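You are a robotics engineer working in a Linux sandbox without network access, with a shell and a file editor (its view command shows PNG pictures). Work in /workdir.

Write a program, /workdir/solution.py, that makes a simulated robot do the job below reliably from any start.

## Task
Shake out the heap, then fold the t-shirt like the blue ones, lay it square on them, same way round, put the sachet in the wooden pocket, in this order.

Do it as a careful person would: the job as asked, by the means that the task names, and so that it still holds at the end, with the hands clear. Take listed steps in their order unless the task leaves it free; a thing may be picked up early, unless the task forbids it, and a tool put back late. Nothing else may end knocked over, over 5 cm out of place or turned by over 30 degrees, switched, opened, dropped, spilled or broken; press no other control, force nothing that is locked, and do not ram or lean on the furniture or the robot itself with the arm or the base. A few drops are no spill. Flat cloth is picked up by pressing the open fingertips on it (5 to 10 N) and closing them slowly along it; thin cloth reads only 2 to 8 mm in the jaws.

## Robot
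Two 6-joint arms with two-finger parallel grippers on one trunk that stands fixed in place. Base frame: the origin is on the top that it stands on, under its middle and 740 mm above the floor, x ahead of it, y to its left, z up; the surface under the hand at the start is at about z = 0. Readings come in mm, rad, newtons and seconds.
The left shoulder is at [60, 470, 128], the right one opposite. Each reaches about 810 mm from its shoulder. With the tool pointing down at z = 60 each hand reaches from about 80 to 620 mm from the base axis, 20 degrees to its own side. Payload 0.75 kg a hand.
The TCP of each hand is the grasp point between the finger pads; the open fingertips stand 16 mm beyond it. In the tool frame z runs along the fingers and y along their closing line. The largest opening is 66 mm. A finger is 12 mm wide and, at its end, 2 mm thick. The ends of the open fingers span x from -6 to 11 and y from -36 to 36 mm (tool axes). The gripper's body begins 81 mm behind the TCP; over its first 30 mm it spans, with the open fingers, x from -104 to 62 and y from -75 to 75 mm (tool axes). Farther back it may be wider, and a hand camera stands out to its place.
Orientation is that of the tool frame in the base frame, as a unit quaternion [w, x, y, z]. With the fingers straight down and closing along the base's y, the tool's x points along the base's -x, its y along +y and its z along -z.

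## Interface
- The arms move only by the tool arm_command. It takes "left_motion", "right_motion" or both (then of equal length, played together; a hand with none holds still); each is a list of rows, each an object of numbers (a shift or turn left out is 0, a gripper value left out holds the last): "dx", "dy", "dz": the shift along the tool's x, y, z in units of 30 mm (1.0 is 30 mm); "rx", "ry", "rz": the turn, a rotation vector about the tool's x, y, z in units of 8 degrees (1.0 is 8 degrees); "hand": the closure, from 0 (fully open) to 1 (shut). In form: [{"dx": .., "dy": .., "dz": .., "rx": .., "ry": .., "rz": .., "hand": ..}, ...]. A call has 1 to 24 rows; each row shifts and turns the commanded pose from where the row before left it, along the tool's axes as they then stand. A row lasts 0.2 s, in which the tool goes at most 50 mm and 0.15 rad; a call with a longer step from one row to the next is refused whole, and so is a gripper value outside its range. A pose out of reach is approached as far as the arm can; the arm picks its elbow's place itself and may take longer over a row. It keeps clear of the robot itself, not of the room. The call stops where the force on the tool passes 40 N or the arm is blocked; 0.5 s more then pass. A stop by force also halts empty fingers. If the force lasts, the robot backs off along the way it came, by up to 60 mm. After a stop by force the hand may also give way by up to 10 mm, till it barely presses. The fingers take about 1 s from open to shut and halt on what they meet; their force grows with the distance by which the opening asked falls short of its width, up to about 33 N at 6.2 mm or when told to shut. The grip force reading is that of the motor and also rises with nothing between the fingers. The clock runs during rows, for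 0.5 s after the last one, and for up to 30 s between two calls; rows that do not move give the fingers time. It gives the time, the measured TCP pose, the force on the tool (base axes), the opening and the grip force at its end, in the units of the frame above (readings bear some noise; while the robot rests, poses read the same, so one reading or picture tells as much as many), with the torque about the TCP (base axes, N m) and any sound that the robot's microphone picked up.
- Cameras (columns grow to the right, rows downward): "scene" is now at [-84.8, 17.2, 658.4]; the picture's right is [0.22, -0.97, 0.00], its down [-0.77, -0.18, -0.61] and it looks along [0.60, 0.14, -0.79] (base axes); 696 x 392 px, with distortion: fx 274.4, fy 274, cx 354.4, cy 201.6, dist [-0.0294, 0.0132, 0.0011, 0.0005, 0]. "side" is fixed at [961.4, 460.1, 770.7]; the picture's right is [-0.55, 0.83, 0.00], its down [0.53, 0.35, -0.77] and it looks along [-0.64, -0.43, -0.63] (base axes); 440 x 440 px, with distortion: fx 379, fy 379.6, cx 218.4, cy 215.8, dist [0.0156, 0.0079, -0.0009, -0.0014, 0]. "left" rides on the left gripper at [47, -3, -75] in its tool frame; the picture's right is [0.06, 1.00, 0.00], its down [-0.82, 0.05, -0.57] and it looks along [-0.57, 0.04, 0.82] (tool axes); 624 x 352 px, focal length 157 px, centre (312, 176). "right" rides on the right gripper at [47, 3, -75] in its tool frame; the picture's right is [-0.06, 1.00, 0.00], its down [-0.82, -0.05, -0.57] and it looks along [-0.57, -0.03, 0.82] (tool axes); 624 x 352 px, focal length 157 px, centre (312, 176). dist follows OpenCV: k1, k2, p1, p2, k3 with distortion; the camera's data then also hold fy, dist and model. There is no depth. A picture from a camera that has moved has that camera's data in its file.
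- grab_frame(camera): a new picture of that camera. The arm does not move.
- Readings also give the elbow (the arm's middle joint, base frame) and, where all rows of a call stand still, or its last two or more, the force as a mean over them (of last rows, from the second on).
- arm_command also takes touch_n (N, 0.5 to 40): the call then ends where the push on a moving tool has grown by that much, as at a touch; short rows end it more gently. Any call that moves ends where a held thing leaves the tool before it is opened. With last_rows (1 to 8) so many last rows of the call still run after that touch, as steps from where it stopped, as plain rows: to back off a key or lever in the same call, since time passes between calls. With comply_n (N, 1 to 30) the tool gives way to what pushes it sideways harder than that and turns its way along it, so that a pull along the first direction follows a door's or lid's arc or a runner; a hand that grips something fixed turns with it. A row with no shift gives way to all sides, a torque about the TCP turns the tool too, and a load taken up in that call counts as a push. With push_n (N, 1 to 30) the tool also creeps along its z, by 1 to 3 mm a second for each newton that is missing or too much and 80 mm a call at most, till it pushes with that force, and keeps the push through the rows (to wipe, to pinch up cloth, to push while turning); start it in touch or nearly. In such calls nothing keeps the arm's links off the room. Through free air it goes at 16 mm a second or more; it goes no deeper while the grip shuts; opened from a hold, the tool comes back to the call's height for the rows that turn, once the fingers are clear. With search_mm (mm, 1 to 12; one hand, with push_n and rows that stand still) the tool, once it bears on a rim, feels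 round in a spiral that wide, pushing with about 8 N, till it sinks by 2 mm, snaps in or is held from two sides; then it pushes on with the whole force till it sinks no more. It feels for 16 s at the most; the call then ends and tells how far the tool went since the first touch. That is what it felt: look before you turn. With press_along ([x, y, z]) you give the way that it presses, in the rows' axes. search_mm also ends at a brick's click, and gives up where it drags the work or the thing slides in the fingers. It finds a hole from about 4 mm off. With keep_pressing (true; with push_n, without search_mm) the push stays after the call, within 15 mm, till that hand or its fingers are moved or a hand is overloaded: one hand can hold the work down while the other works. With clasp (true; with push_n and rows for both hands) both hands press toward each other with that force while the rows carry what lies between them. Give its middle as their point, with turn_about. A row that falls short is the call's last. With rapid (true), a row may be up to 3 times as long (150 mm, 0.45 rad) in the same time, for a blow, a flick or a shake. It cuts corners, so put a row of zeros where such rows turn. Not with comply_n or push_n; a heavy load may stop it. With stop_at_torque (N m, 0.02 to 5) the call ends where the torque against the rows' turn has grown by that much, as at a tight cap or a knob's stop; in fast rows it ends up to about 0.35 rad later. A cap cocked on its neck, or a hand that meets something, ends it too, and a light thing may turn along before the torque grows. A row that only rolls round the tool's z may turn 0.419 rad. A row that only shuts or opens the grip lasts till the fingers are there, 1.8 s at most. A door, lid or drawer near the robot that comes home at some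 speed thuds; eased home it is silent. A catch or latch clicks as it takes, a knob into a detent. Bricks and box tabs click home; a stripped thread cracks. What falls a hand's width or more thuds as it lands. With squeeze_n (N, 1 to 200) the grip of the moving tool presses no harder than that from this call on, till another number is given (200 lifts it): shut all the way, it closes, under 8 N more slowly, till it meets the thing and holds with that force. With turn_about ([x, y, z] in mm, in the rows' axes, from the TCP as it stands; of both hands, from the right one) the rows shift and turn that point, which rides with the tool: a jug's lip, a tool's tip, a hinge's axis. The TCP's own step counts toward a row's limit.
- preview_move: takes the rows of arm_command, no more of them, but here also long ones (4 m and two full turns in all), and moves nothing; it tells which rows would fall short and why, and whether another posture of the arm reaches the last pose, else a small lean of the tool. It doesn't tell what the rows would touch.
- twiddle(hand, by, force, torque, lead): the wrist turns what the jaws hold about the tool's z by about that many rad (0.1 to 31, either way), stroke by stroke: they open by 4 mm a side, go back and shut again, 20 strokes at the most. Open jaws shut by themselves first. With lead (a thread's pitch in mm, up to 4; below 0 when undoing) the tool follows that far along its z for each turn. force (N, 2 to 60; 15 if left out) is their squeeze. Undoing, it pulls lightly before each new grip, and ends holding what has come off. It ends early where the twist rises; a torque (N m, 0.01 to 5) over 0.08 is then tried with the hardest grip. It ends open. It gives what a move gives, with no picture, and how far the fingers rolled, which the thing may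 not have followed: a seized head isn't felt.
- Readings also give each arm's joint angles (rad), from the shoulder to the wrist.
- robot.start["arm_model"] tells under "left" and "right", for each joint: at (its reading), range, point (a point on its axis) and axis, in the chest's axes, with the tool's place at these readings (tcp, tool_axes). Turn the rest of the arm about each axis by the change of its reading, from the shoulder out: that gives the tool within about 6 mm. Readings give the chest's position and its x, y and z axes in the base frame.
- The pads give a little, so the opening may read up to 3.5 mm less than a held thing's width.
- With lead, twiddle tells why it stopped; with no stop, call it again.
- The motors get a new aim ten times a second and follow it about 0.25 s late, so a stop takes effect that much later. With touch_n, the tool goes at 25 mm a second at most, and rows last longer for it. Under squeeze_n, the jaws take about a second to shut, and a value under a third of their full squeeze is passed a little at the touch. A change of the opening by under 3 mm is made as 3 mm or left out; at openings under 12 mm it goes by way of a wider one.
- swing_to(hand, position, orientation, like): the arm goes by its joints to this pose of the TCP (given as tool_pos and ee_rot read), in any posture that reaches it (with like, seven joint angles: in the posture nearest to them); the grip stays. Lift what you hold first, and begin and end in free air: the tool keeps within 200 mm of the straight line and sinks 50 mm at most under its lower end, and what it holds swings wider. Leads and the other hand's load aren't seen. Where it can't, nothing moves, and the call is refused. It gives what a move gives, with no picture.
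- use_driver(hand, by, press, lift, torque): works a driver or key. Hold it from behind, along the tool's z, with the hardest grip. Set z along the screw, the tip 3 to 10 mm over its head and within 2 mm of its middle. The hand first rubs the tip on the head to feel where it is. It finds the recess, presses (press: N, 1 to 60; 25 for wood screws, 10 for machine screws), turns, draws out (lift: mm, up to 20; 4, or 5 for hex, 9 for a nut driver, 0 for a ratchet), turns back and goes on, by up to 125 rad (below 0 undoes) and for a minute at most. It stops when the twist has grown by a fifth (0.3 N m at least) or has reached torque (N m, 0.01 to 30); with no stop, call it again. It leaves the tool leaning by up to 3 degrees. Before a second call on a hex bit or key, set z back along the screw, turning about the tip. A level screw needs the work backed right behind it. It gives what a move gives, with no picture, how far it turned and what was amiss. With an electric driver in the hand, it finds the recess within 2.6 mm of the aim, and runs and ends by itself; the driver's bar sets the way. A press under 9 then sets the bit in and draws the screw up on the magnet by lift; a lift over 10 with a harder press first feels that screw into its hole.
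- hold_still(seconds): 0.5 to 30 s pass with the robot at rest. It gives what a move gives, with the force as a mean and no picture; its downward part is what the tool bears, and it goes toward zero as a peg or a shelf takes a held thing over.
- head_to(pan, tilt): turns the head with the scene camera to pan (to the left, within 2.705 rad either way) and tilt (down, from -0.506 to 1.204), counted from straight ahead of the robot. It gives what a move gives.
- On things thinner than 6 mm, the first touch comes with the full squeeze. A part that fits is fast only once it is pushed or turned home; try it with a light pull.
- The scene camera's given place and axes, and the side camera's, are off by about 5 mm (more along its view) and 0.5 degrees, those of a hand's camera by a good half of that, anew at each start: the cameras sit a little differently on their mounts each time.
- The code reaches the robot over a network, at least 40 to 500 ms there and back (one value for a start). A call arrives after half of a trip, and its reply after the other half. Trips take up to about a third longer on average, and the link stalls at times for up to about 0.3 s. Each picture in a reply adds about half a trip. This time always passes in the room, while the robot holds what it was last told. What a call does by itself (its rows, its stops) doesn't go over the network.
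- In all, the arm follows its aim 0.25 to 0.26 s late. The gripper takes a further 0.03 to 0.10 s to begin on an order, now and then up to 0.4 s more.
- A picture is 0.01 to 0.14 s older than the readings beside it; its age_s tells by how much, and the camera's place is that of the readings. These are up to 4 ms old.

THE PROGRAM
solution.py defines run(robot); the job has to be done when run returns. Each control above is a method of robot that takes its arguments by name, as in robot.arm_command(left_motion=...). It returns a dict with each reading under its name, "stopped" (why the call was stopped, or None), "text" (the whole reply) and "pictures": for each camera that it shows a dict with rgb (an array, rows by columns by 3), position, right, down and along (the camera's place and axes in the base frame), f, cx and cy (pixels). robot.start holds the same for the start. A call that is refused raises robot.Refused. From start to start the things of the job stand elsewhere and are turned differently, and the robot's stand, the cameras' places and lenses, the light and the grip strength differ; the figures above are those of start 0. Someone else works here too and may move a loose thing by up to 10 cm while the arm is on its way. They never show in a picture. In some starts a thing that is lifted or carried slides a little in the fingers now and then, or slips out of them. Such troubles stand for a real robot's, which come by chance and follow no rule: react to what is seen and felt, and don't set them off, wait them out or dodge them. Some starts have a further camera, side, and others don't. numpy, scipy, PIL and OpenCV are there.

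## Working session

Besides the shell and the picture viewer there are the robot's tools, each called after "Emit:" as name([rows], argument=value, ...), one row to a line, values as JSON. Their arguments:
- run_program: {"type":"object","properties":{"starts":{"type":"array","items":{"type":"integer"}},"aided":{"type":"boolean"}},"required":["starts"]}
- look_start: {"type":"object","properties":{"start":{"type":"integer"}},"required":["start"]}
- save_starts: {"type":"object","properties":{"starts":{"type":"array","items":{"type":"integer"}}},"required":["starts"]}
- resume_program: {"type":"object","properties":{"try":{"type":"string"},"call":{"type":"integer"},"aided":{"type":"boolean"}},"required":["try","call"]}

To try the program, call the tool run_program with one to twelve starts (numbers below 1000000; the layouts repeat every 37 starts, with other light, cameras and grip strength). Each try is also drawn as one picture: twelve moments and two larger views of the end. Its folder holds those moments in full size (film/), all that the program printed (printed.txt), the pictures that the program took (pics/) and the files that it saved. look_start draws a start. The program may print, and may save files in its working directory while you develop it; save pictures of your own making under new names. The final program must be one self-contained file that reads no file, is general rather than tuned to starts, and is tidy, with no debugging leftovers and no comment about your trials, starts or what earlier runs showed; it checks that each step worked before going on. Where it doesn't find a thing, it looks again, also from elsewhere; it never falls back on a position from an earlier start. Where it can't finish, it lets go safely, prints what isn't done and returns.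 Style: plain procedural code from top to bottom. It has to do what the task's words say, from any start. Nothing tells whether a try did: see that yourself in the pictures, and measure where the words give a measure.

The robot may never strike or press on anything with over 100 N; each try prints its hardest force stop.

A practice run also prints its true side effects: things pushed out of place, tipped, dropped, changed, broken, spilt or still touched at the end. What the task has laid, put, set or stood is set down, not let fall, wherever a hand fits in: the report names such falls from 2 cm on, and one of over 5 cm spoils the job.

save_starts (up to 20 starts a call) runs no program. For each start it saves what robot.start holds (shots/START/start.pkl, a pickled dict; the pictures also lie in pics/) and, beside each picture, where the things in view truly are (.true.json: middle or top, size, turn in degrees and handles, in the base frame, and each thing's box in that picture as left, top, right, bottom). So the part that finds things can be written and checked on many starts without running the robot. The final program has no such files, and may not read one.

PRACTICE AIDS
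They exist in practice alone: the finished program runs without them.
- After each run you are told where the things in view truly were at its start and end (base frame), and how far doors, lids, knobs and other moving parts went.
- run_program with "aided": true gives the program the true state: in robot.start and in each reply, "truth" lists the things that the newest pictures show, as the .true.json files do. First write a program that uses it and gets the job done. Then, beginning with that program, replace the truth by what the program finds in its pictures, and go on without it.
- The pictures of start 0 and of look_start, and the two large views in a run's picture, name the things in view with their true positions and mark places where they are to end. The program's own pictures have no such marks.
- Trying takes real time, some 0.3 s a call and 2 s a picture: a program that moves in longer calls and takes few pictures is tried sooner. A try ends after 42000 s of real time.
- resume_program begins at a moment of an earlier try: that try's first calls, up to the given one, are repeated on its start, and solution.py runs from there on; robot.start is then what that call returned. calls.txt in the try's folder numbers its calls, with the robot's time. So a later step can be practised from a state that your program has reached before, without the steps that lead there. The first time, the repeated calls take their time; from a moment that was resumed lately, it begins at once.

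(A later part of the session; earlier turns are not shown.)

View /workdir/view/m.png

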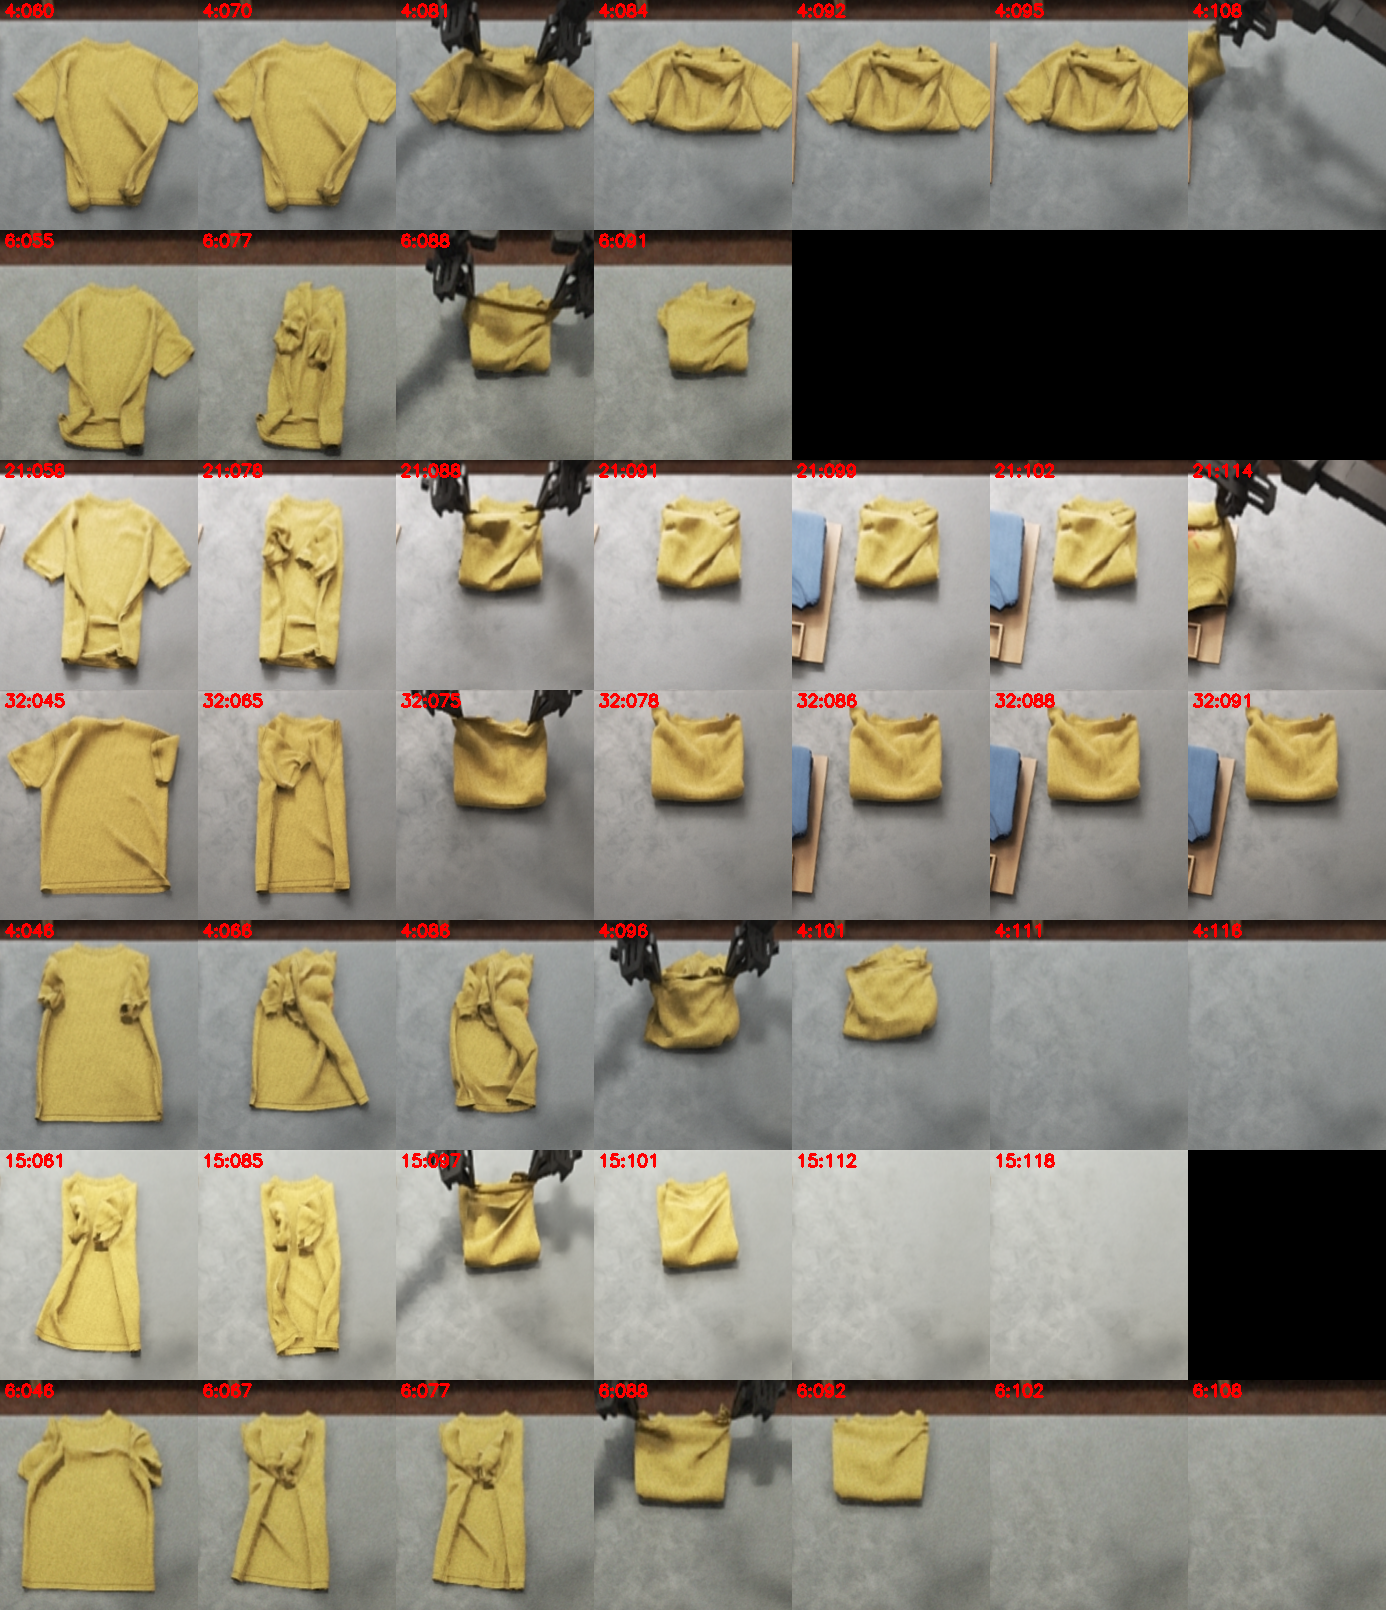

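```bash
cd /workdir && awk '/work place/{p=1} p' runs/018_start25/log.txt | grep -vE "truth|corner" | cut -c1-330; echo; awk '/on pile/{p=1} p' runs/018_start46/log.txt | grep -vE "truth" | head -40| cut -c1-300; grep -h "STOPPED" runs/018_*/log.txt | cut -c1-420
```

```text
   work place (np.float64(189.39293853977637), array([120., 210.,  10.]))
== 172.0 board [266.7 443.2   1.6] goal [120. 210.  10.]
       [{'centre': [410.0, -287.0, 11.0], 'yaw': -138.0, 'tilt': 0}, {'top': [262.0, 443.0, 8.0], 'yaw': 91.0}, {'centre': [440.0, 445.0, 39.0], 'yaw': 92.0, 'tilt': 0}, {'centre': [436.0, 448.0, 18.0], 'yaw': 91.0, 'tilt': 0}]
   board [266.7 443.2   1.6] by hand [256.2 438.7   4.6]
[wall] t=179.4
    l tip=[257.5 375.8  12.2] err=[-0.6 -2.5  1.6] F=[1.1, 0.0, 3.2] w=5.6 g=33.1
   at [120.59252779 208.99107985   9.72984471] goal [120. 210.  10.]
== 186.7 board [121.3 209.4  10.9] goal [120. 210.  10.]
       [{'centre': [410.0, -287.0, 11.0], 'yaw': -138.0, 'tilt': 0}, {'top': [117.0, 207.0, 8.0], 'yaw': 101.0}, {'centre': [289.0, 241.0, 39.0], 'yaw': 103.0, 'tilt': 0}, {'centre': [285.0, 239.0, 18.0], 'yaw': 101.0, 'tilt': 0}]
   lag {'left': array([0.7, 1.3, 1.4]), 'right': array([ 0. , -1.5, -0.9])} F {'left': np.float64(3.2), 'right': np.float64(1.9)}
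[down] t=194.8
    l tip=[475.2  83.4  12.6] err=[ 0.6 -3.8 13.3] F=[1.5, -2.0, 17.6] w=45.5 g=0.0
    r tip=[504.8 -28.7  14.5] err=[ 2.4  3.9 13.5] F=[3.2, 1.3, 15.5] w=45.9 g=0.0
[pinch] t=196.9
    l tip=[465.6  69.   10.8] err=[ 5.7  5.6 13.2] F=[-2.4, 7.1, 12.0] w=7.3 g=24.3
    r tip=[490.6 -12.8   9.6] err=[ 5.9 -2.6 10.4] F=[0.0, -4.2, 9.2] w=5.6 g=21.5
   beyond left 25.0 w 6.9
   beyond right 31.0 w 5.3
   scene error [-3.3  0. ]
   hang 163 collar 69 span 49 pile [292.1 241.   10.9]
   unreachable? right [426. 215. 280.] None
   unreachable? right [426. 215. 260.] None
   STOPPED 204.3 None ['right hand out of reach, approached as far as the arm can: row 3 (row 3: the arm is stretched; short by 3.0 mm and 0.0 rad)']
   MISHAP RuntimeError: right hand out of reach, approached as far as the arm can: row 3 (row 3: the arm is stretched; short by 3.0 mm and 0.0 rad)
[mishap] t=204.3
    l tip=[378.9 158.  254.6] err=[0. 0. 0.] F=[3.4, -4.3, 1.5] w=6.9 g=23.0
    r tip=[389.2  61.  261.6] err=[0. 0. 0.] F=[-2.7, -2.7, -1.5] w=5.0 g=20.9
   STOPPED 211.9 None ["right hand out of reach, approached as far as the arm can: row 1 (row 1: the arm can't take that pose from this posture; short by 0.0 mm and 0.07 rad)"]
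== 214.1 board [121.3 209.3  11.2] goal [266.8 443.2   1.7]
       [{'centre': [410.0, -287.0, 11.0], 'yaw': -138.0, 'tilt': 0}, {'top': [117.0, 207.0, 8.0], 'yaw': 101.0}, {'centre': [289.0, 241.0, 39.0], 'yaw': 103.0, 'tilt': 0}, {'centre': [285.0, 239.0, 18.0], 'yaw': 101.0, 'tilt': 0}]
   board [121.3 209.3  11.2] by hand [110.8 207.8  14.2]
[wall] t=220.4
    l tip=[122.1 147.2  11.6] err=[ 0.7 -0.7 -0.1] F=[0.6, -0.5, 9.6] w=5.6 g=33.1
   STOPPED 222.7 stopped in row 8 (left hand): the force on the tool passed its limit at 46 N (the readings are from after the stop); the commanded pose is now the measured one []
   MISHAP RuntimeError: stopped in row 8 (left hand): the force on the tool passed its limit at 46 N (the readings are from after the stop); the commanded pose is now the measured one
[mishap] t=222.7
    l tip=[185.8 214.2  31.5] err=[0. 0. 0.] F=[-1.8, 0.0, -5.1] w=7.6 g=32.5
    r tip=[ 200.7 -433.1  254.3] err=[  0.7 -13.1 -10.7] F=[-0.8, -0.8, 0.3] w=34.0 g=0.1
== 225.7 board [174.5 271.7  20. ] goal [266.8 443.2   1.7]
       [{'centre': [410.0, -287.0, 11.0], 'yaw': -138.0, 'tilt': 0}, {'top': [171.0, 269.0, 8.0], 'yaw': 109.0}, {'centre': [335.0, 331.0, 39.0], 'yaw': 111.0, 'tilt': 0}, {'centre': [332.0, 334.0, 18.0], 'yaw': 110.0, 'tilt': 0}]
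   board [174.5 271.7  20. ] by hand [164.  268.7  23. ]
[wall] t=231.7
    l tip=[184.8 209.9  11. ] err=[-1.  -2.8  2.4] F=[-0.1, 0.0, 5.8] w=5.6 g=32.7
   STOPPED 233.4 stopped in row 6 (left hand): the force on the tool passed its limit at 40 N (the readings are from after the stop); the commanded pose is now the measured one []
   MISHAP RuntimeError: stopped in row 6 (left hand): the force on the tool passed its limit at 40 N (the readings are from after the stop); the commanded pose is now the measured one
[mishap] t=233.4
    l tip=[223.  238.8  26.6] err=[0. 0. 0.] F=[1.0, 0.2, -4.2] w=9.2 g=32.5
    r tip=[ 200.7 -433.2  254.2] err=[  0.7 -13.2 -10.8] F=[-0.1, 1.0, 0.4] w=34.0 g=0.1
== 236.0 board [197.7 292.9  33. ] goal [266.8 443.2   1.7]
       [{'centre': [410.0, -287.0, 11.0], 'yaw': -138.0, 'tilt': 0}, {'top': [195.0, 291.0, 8.0], 'yaw': 123.0}, {'centre': [339.0, 391.0, 39.0], 'yaw': 125.0, 'tilt': 0}, {'centre': [337.0, 396.0, 18.0], 'yaw': 124.0, 'tilt': 0}]
   board [197.7 292.9  33. ] by hand [188.7 288.4  36. ]
[wall] t=243.0
    l tip=[221.3 236.7  10. ] err=[ 0.4 -2.3  1. ] F=[-2.1, 1.8, 7.4] w=5.6 g=32.7
   STOPPED 244.9 stopped in row 7 (left hand): the force on the tool passed its limit at 44 N (the readings are from after the stop); the commanded pose is now the measured one []
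   MISHAP RuntimeError: stopped in row 7 (left hand): the force on the tool passed its limit at 44 N (the readings are from after the stop); the commanded pose is now the measured one
[mishap] t=244.9
    l tip=[249.2 267.2  27.6] err=[0. 0. 0.] F=[0.8, -1.5, -3.5] w=10.6 g=32.4
    r tip=[ 200.8 -433.2  254.2] err=[  0.8 -13.2 -10.8] F=[0.5, -0.2, 0.2] w=34.0 g=0.0
== 247.6 board [210.1 312.4  43.2] goal [266.8 443.2   1.7]
       [{'centre': [410.0, -287.0, 11.0], 'yaw': -138.0, 'tilt': 0}, {'top': [208.0, 310.0, 8.0], 'yaw': 134.0}, {'centre': [331.0, 435.0, 39.0], 'yaw': 136.0, 'tilt': 0}, {'centre': [330.0, 439.0, 18.0], 'yaw': 134.0, 'tilt': 0}]
   board [210.1 312.4  43.2] by hand None
[wall] t=254.5
    l tip=[245.8 263.6  12.8] err=[ 0.5 -1.6  1.2] F=[-0.6, 1.1, 4.8] w=6.6 g=32.1
   STOPPED 256.7 stopped in row 8 (left hand): the force on the tool passed its limit at 40 N (the readings are from after the stop); the commanded pose is now the measured one []
   MISHAP RuntimeError: stopped in row 8 (left hand): the force on the tool passed its limit at 40 N (the readings are from after the stop); the commanded pose is now the measured one
[mishap] t=256.7
    l tip=[265.5 278.9  28.9] err=[0. 0. 0.] F=[2.2, -4.9, -3.4] w=8.2 g=32.2
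    r tip=[ 200.8 -433.3  254.2] err=[  0.8 -13.3 -10.8] F=[1.2, -0.7, 0.2] w=34.0 g=0.1
== 259.3 board [233.6 328.7  36.1] goal [266.8 443.2   1.7]
       [{'centre': [410.0, -287.0, 11.0], 'yaw': -138.0, 'tilt': 0}, {'top': [231.0, 326.0, 8.0], 'yaw': 126.0}, {'centre': [369.0, 436.0, 39.0], 'yaw': 128.0, 'tilt': 0}, {'centre': [367.0, 441.0, 18.0], 'yaw': 127.0, 'tilt': 0}]
   MISHAP RuntimeError: the board does not go to its place
[mishap] t=259.3
    l tip=[205.8 416.6 260.6] err=[ 5.8 -3.4 -4.4] F=[0.4, 0.2, -2.9] w=25.7 g=0.1
    r tip=[ 200.8 -433.3  254.2] err=[  0.8 -13.3 -10.8] F=[-0.1, 0.7, -0.4] w=34.0 g=0.1
end 261.7

== 178.6 on pile: near far left left right right [-19.   8.  -3.  19.  -2.  -6.]
       [{'centre': [429.0, -315.0, 11.0], 'yaw': 131.0, 'tilt': 0}, {'top': [117.0, 173.0, 8.0], 'yaw': 100.0}, {'centre': [289.0, 205.0, 39.0], 'yaw': 102.0, 'tilt': 0}, {'centre': [285.0, 203.0, 18.0], 'yaw': 101.0, 'tilt': 0}]
== 178.6 board [121.2 175.5  10.3] goal [ 2.587e+02  4.650e+02 -1.000e-01]
       [{'centre': [429.0, -315.0, 11.0], 'yaw': 131.0, 'tilt': 0}, {'top': [117.0, 173.0, 8.0], 'yaw': 100.0}, {'centre': [289.0, 205.0, 39.0], 'yaw': 102.0, 'tilt': 0}, {'centre': [285.0, 203.0, 18.0], 'yaw': 101.0, 'tilt': 0}]
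   board [121.2 175.5  10.3] by hand [110.7 169.5   8.8]
[wall] t=186.2
    l tip=[118.5 107.1  10.7] err=[ 4.2 -2.8 -0.2] F=[1.1, -2.9, 5.7] w=5.8 g=21.4
   STOPPED 189.5 stopped in row 14 (left hand): the force on the tool passed its limit at 40 N (the readings are from after the stop); the commanded pose is now the measured one []
   MISHAP RuntimeError: stopped in row 14 (left hand): the force on the tool passed its limit at 40 N (the readings are from after the stop); the commanded pose is now the measured one
[mishap] t=189.5
    l tip=[199.2 259.2  24.2] err=[0. 0. 0.] F=[-0.5, 3.5, -3.0] w=6.0 g=20.7
    r tip=[ 196.4 -423.5  264. ] err=[-3.6 -3.5 -1. ] F=[-0.2, -1.1, 0.2] w=33.6 g=0.0
== 192.6 board [211.8 322.    1.6] goal [ 2.587e+02  4.650e+02 -1.000e-01]
       [{'centre': [429.0, -315.0, 11.0], 'yaw': 131.0, 'tilt': 0}, {'top': [206.0, 319.0, 8.0], 'yaw': 92.0}, {'centre': [381.0, 323.0, 39.0], 'yaw': 96.0, 'tilt': 0}, {'centre': [377.0, 324.0, 18.0], 'yaw': 94.0, 'tilt': 0}]
   board [211.8 322.    1.6] by hand [2.013e+02 3.115e+02 1.000e-01]
[wall] t=199.2
    l tip=[197.  245.2  11.2] err=[  0.1 -10.2   5.2] F=[1.5, -0.5, 6.0] w=6.0 g=21.2
   at [262.63373839 450.17393106  -4.11210397] goal [ 2.58738547e+02  4.64991054e+02 -9.71522657e-02]
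   at [263.34382349 464.32777098  -4.94585724] goal [ 2.58738547e+02  4.64991054e+02 -9.71522657e-02]
   at [263.58814604 466.9030276   -5.14743772] goal [ 2.58738547e+02  4.64991054e+02 -9.71522657e-02]
== 208.7 board [263.5 467.8  -5.3] goal [ 2.587e+02  4.650e+02 -1.000e-01]
       [{'centre': [429.0, -315.0, 11.0], 'yaw': 131.0, 'tilt': 0}, {'top': [257.0, 464.0, 8.0], 'yaw': 85.0}, {'centre': [432.0, 447.0, 39.0], 'yaw': 89.0, 'tilt': 0}, {'centre': [430.0, 453.0, 18.0], 'yaw': 88.0, 'tilt': 0}]
== 208.7 sachet [ 432. -311.  136.] in pocket frame 240 -760
       [{'centre': [429.0, -315.0, 11.0], 'yaw': 131.0, 'tilt': 0}, {'top': [257.0, 464.0, 8.0], 'yaw': 85.0}, {'centre': [432.0, 447.0, 39.0], 'yaw': 89.0, 'tilt': 0}, {'centre': [430.0, 453.0, 18.0], 'yaw': 88.0, 'tilt': 0}]
   sachet [ 432. -311.  136.] by hand [ 432. -312.  130.]
[sachet] t=217.0
    r tip=[ 431.4 -311.     4.8] err=[-2.8  1.2  2.8] F=[1.3, 0.8, 7.1] w=41.5 g=7.6
[set down] t=222.3
    r tip=[265.8  16.1   5. ] err=[0.8 1.1 7.8] F=[0.2, 1.2, 1.7] w=41.5 g=7.7
== 226.7 sachet [273.  12.   0.] in pocket frame 52 -453
       [{'centre': [268.0, 10.0, 11.0], 'yaw': 180.0, 'tilt': 0}, {'top': [257.0, 464.0, 8.0], 'yaw': 85.0}, {'centre': [432.0, 447.0, 39.0], 'yaw': 89.0, 'tilt': 0}, {'centre': [430.0, 453.0, 18.0], 'yaw': 88.0, 'tilt': 0}]
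   sachet [273.  12.   0.] by hand [263.   6. 177.]
[sachet] t=234.8
    l tip=[262.9   4.   10.1] err=[ 2.5 -9.4 10.1] F=[-1.4, -0.5, 5.9] w=41.5 g=8.3
   pocket [263.4 467.8  -5.3] by hand [257.4 454.3  -5.3]
[set down] t=245.1
    l tip=[259.5 452.   16.7] err=[-0.3 -9.6  1.9] F=[-2.2, 0.1, 13.0] w=41.5 g=8.3
== 250.2 sachet [273. 461.  80.] in pocket frame 9 -6
       [{'centre': [260.0, 453.0, 19.0], 'yaw': 86.0, 'tilt': 0}, {'top': [258.0, 464.0, 8.0], 'yaw': 85.0}, {'centre': [432.0, 447.0, 39.0], 'yaw': 89.0, 'tilt': 0}, {'centre': [430.0, 453.0, 18.0], 'yaw': 88.0, 'tilt': 0}]
end 250.2
   STOPPED 114.3 stopped in row 4 (left hand): the force on the tool passed its limit at 44 N (the readings are from after the stop); the commanded pose is now the measured one []
   STOPPED 159.8 stopped in row 4 (left hand): the force on the tool passed its limit at 45 N (the readings are from after the stop); the commanded pose is now the measured one []
   STOPPED 204.3 None ['right hand out of reach, approached as far as the arm can: row 3 (row 3: the arm is stretched; short by 3.0 mm and 0.0 rad)']
   STOPPED 211.9 None ["right hand out of reach, approached as far as the arm can: row 1 (row 1: the arm can't take that pose from this posture; short by 0.0 mm and 0.07 rad)"]
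   STOPPED 222.7 stopped in row 8 (left hand): the force on the tool passed its limit at 46 N (the readings are from after the stop); the commanded pose is now the measured one []
   STOPPED 233.4 stopped in row 6 (left hand): the force on the tool passed its limit at 40 N (the readings are from after the stop); the commanded pose is now the measured one []
   STOPPED 244.9 stopped in row 7 (left hand): the force on the tool passed its limit at 44 N (the readings are from after the stop); the commanded pose is now the measured one []
   STOPPED 256.7 stopped in row 8 (left hand): the force on the tool passed its limit at 40 N (the readings are from after the stop); the commanded pose is now the measured one []
   STOPPED 11.2 None ['left hand out of reach, approached as far as the arm can: row 6 (row 6: joint 2 at its end (1 is at the shoulder); short by 12.0 mm and 0.0 rad)']
   STOPPED 103.9 stopped in row 3 (left hand): the held thing left the tool; the commanded pose is now the measured one []
   STOPPED 105.1 stopped in row 4 (right hand): the force on the tool passed its limit at 46 N (the readings are from after the stop); the commanded pose is now the measured one []
   STOPPED 189.5 stopped in row 14 (left hand): the force on the tool passed its limit at 40 N (the readings are from after the stop); the commanded pose is now the measured one []
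   STOPPED 63.5 stopped in row 1 (right hand): the held thing left the tool; the commanded pose is now the measured one []
```

```bash
cd /workdir; cat src/a_head.py
```

```text
"""Shake out a t-shirt, fold it, lay it on its pile and put the sachet in the wooden pocket.

Both hands spread the heap, take the shirt by its hem, shake it and lay it out front down. They fold in its sides and
fold the hem onto the shoulders. Only one arm reaches the pile, so the board under it is slid nearer while both hands
turn the folded shirt over onto the pile, and is then slid back. The sachet comes last.

Lengths are in mm and headings in degrees. A frame is (x, y, heading) on the table; in it, u runs along the heading
and v to its left. A hand's place is that of its fingertips. A step that fails raises RuntimeError with the reason.
"""
from contextlib import suppress

import cv2
import numpy as np
from numpy.linalg import norm
from scipy import ndimage, optimize
from scipy.spatial.transform import Rotation

HANDS = ('left', 'right')
SIDE = {'left': 1, 'right': -1}
SHOULDER = {'left': np.array([60., 470., 128.]), 'right': np.array([60., -470., 128.])}
UPPER_ARM, FOREARM, WRIST_TO_TIP, TCP_TO_TIP = 305.9, 300., 216., 16.
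FULL_OPENING = 66.
FAST = 95.                                  # mm a row, in free air

SHIRT_WIDTH = 316.
PILE = np.array([229., 189.])
PILE_TOP = 50.
BOARD = np.array([340., 230.])
BOARD_TOP, POCKET_FLOOR = 6., 8.
BOARD_MIDDLE, PILE_MIDDLE = 129., 177.      # how far these lie beyond the middle of the pocket

CORNER_BITE, CORNER_INSET = 36., 30.        # the grip on a corner of the folded shirt
CORNER_YAW, CORNER_PITCH = 55., 24.
LAY_YAW, LAY_PITCH, LAY_HEIGHT = 45., 22., 14.      # the hands as they set it on the pile

CELL = 2.                                   # the grid on which the table is seen from above
ORIGIN = np.array([-100., -700.])
GRID = np.stack(np.meshgrid(np.arange(-100, 880, CELL), np.arange(-700, 700, CELL)), -1)

S = {}                                      # the robot, its newest readings, its orders and what it has learnt


# Geometry

def vec(*values):
    return np.array(values, float)


def unit(v):
    return v / max(norm(v), 1e-9)


def perp(v):
    return vec(-v[1], v[0])


def along(degrees):
    return vec(np.cos(np.radians(degrees)), np.sin(np.radians(degrees)))


def heading(v):
    return float(np.degrees(np.arctan2(v[1], v[0])))


def on_level(xy, z):
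    xy = np.asarray(xy, float)[..., :2]
    return np.concatenate([xy, np.full(xy.shape[:-1] + (1,), float(z))], -1)


def place(points, frame):
    """Points given in a frame, on the table."""
    points = np.asarray(points, float)
    return frame[:2] + points[..., :1] * along(frame[2]) + points[..., 1:2] * perp(along(frame[2]))


def to_frame(points, frame):
    return (points[..., :2] - frame[:2]) @ np.column_stack([along(frame[2]), perp(along(frame[2]))])


def spot(frame, hand, u, v):
    """The point u along a frame and v out to this hand's side of it."""
    return place((u, v * SIDE[hand]), frame)


def outward(frame, hand):
    return perp(along(frame[2])) * SIDE[hand]


def rotation(vector):
    return Rotation.from_rotvec(vector).as_matrix()


def turn_from(a, b):
    return Rotation.from_matrix(a.T @ b).as_rotvec()


def blend(a, b, share):
    return a @ rotation(share * turn_from(a, b))


def tipped(R, toward, degrees):
    """The orientation R with its fingers swung toward a heading."""
    return rotation(on_level(perp(along(toward)), 0) * -np.radians(degrees)) @ R


def facing(head, tilt=0.):
    """A hand whose fingers close across that heading and lean that far toward it."""
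    return tipped(np.column_stack([on_level(-along(head), 0), on_level(perp(along(head)), 0), (0, 0, -1)]), head, tilt)


# What the arms reach

def bearing(hand, p):
    return heading(p[:2] - SHOULDER[hand][:2])


def distance(hand, p):
    return norm(p[..., :2] - SHOULDER[hand][:2], axis=-1)


def joints(hand, p, R):
    """The joint angles with the elbow up, or None if the arm is too short."""
    wrist = p - WRIST_TO_TIP * R[:, 2] - SHOULDER[hand]
    bend = (wrist @ wrist - UPPER_ARM ** 2 - FOREARM ** 2) / (2 * UPPER_ARM * FOREARM)
    if abs(bend) > 1:
        return None
    pan, elbow = np.arctan2(wrist[1], wrist[0]), np.arccos(bend)
    lean = np.arctan2(norm(wrist[:2]), wrist[2]) - np.arctan2(FOREARM * np.sin(elbow), UPPER_ARM + FOREARM * bend)
    M = (rotation((0, 0, pan)) @ rotation((0, lean + elbow, 0))).T @ R
    return vec(pan, lean - 0.197, elbow + 0.197, np.arctan2(M[1, 2], M[0, 2]), np.arccos(np.clip(M[2, 2], -1, 1)),
               np.arctan2(M[2, 1], -M[2, 0]))


def reaches(hand, p, R):
    q = joints(hand, p, R)
    return q is not None and (q[1:] > (-1.7, 0.72, -2.8, 0.15, -2.95)).all() \
        and (q[1:] < (1.17, 2.9, 2.8, 2.12, 2.95)).all()


def leaning(hand, points, head, least=0, pitch=(0, 0), most=56):
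    """A hand with that heading, tilted no more than it takes to reach all the points."""
    for tilt in np.arange(least, most + 1, 2.):
        R = tipped(facing(head, tilt), *pitch)
        if all(reaches(hand, p, R) for p in points):
            break
    else: log('   no reach', hand, np.round(points))  #dev
    return R


def point(xy, z, R, closed=None, pace=None):
    """A waypoint; without a closure the fingers stay as they are."""
    return on_level(xy, z), R, closed, pace


def way(hand, xy, z, R, closed=None, pace=None):
    """A waypoint, tilted away from the shoulder if the arm needs that."""
    p = on_level(xy, z)
    tilted = (tipped(R, bearing(hand, p), tilt) for tilt in range(0, 80, 2))
    return p, next((Q for Q in tilted if reaches(hand, p, Q)), R), closed, pace


def aloft(hand, xy, z, least):
    """A waypoint with the hand pointing away from its shoulder."""
    return point(xy, z, leaning(hand, [on_level(xy, z)], bearing(hand, xy), least, most=88))


def raised(hand, z, pace=None):
    p, R = S['aim'][hand]
    return way(hand, p, max(p[2], z), R, None, pace)


def parked(hand, x=200, y=420):
    return point((x, y * SIDE[hand]), 265, facing(-25 * SIDE[hand], 20), None, FAST)


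# Moving

def measured(hand):
    w, x, y, z = S['reading'][hand + '_ee_rot']
    R = Rotation.from_quat([x, y, z, w]).as_matrix()
    return S['reading'][hand + '_tool_pos'] + TCP_TO_TIP * R[:, 2], R


def aim(hand):
    return S['aim'][hand][0]


def lag(hand):
    """Where the soft arm has got to, less where it was sent."""
    return measured(hand)[0] - aim(hand)


def force(hand):
    return vec(*S['reading'][hand + '_force'])


def opening(hand):
    return S['reading'][hand + '_gripper_width']


def holds(hand):
    return S['closed'][hand] == 1 and opening(hand) > 0.7


def closure(mm):
    return float(np.clip(1 - mm / FULL_OPENING, 0, 1))


def rows_for(hand, path):
    """The rows that lead a hand through a list of (place, orientation, closure), and whether they are rapid."""
    rows, rapid = [], False
    for p, R, closed in path:
        p0, R0 = S['aim'][hand]
        shift, turn = R0.T @ (p - p0 - TCP_TO_TIP * (R - R0)[:, 2]), turn_from(R0, R)
        rapid = rapid or norm(shift) > 49.5 or norm(turn) > 0.148
        values = *shift / 30, *np.degrees(turn) / 8, closed
        rows.append(dict(zip(('dx', 'dy', 'dz', 'rx', 'ry', 'rz', 'hand'), map(float, values))))
        S['aim'][hand], S['closed'][hand] = (p, R), closed
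    return rows, rapid


def play(paths):
    """Play the hands' paths together; gives the reason if they were cut short."""
    count = max(map(len, paths.values()))
    for first in range(0, count, 24):
        call = {}
        for hand, path in paths.items():
            call[hand + '_motion'], rapid = rows_for(hand, (path + path[-1:] * count)[first:min(first + 24, count)])
            if rapid:
                call['rapid'] = True
            if S['told'][hand] != S['squeeze']:
                call['squeeze_n'] = S['told'][hand] = S['squeeze']
        S['reading'] = S['robot'].arm_command(**call)
        short = [line for line in S['reading']['text'].splitlines() if 'out of reach' in line]
        if S['reading']['stopped'] or short:
            S['aim'].update({hand: measured(hand) for hand in paths})
            log('   STOPPED', S['reading']['time_s'], S['reading']['stopped'], short)  #dev
            return S['reading']['stopped'] or short[0]
    return None


def wrist_turn(hand, a, b):
    """The turn from waypoint a to b, the long way round where the short one passes the wrist's stop."""
    turn, qa, qb = turn_from(a[1], b[1]), joints(hand, *a[:2]), joints(hand, *b[:2])
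    if qa is not None and qb is not None and abs(turn[2]) > 1 and abs(qb[5] - qa[5] - turn[2]) > 4:
        return turn * (1 - 2 * np.pi / norm(turn))
    return turn


def route(ways, pace=45., spin=0.14):
    """Cut equally long lists of waypoints into rows, so that the hands pass them together."""
    now = {hand: (*S['aim'][hand], S['closed'][hand]) for hand in ways}
    paths = {hand: [] for hand in ways}
    for leg in zip(*ways.values()):
        step = min(goal[3] or pace for goal in leg)
        goals = {hand: (p, R, now[hand][2] if closed is None else closed) for hand, (p, R, closed, _) in zip(ways, leg)}
        [log('   unreachable?', h, np.round(g[0]), joints(h, *g[:2])) for h, g in goals.items() if not reaches(h, *g[:2])]  #dev
        turns = {hand: wrist_turn(hand, now[hand], goals[hand]) for hand in ways}
        count = int(np.ceil(max(1, *(norm(goals[hand][0] - now[hand][0]) / step for hand in ways),
                                *(norm(turn) / spin / max(1, step / 50) for turn in turns.values()))))
        for hand, (p, _, closed) in goals.items():
            p0, R0, _ = now[hand]
            paths[hand] += [(p0 + (p - p0) * k, R0 @ rotation(turns[hand] * k), closed)
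                            for k in np.arange(1, count + 1) / count]
        now = goals
    return paths


def insist(trouble):
    if trouble:
        raise RuntimeError(trouble)


def go(ways, pace=45., spin=0.14):
    insist(play(route(ways, pace, spin)))


def carry(ways, pace=45.):
    """Move hands that hold something, and check that they still do."""
    go(ways, pace)
    insist(not all(map(holds, ways)) and 'a hand lost what it held')


def set_fingers(hands, closed, rows=1):
    play({hand: [(*S['aim'][hand], k) for k in np.linspace(S['closed'][hand], closed, rows + 1)[1:]] for hand in hands})


def park(hands, *where):
    """Take open hands up and out of the picture."""
    for _ in range(3):
        if not play(route({hand: [raised(hand, 150, FAST), parked(hand, *where)] for hand in hands})):
            return


def let_go(hands, width=24, sweep=None, stay_near=False):
    """Open the fingers, draw them out of the cloth by sweep, and park."""
    first, ways = {}, {}
    for hand in hands:
        p, R = S['aim'][hand]
        first[hand] = [(p, R, closure(max(14, opening(hand) + 8) if sweep else width))]
        q = p[:2] + (sweep[hand] if sweep else 0)
        ways[hand] = [way(hand, q, p[2] + 8, R, closure(width), 14), way(hand, q, p[2] + 45, R, None, 30)]
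        if not stay_near:
            ways[hand] += [way(hand, q - 25 * along(bearing(hand, q)), max(125, p[2] + 60), R, None, FAST),
                           parked(hand)]
    if play({hand: first[hand] + rest for hand, rest in route(ways).items()}):
        park(hands)


def shake(times):
    paths = {}
    for hand in HANDS:
        p, R = S['aim'][hand]
        paths[hand] = ([(p - (0, 0, 80), R, 1.)] * 2 + [(p, R, 1.)] * 2) * times
    insist(play(paths))
```

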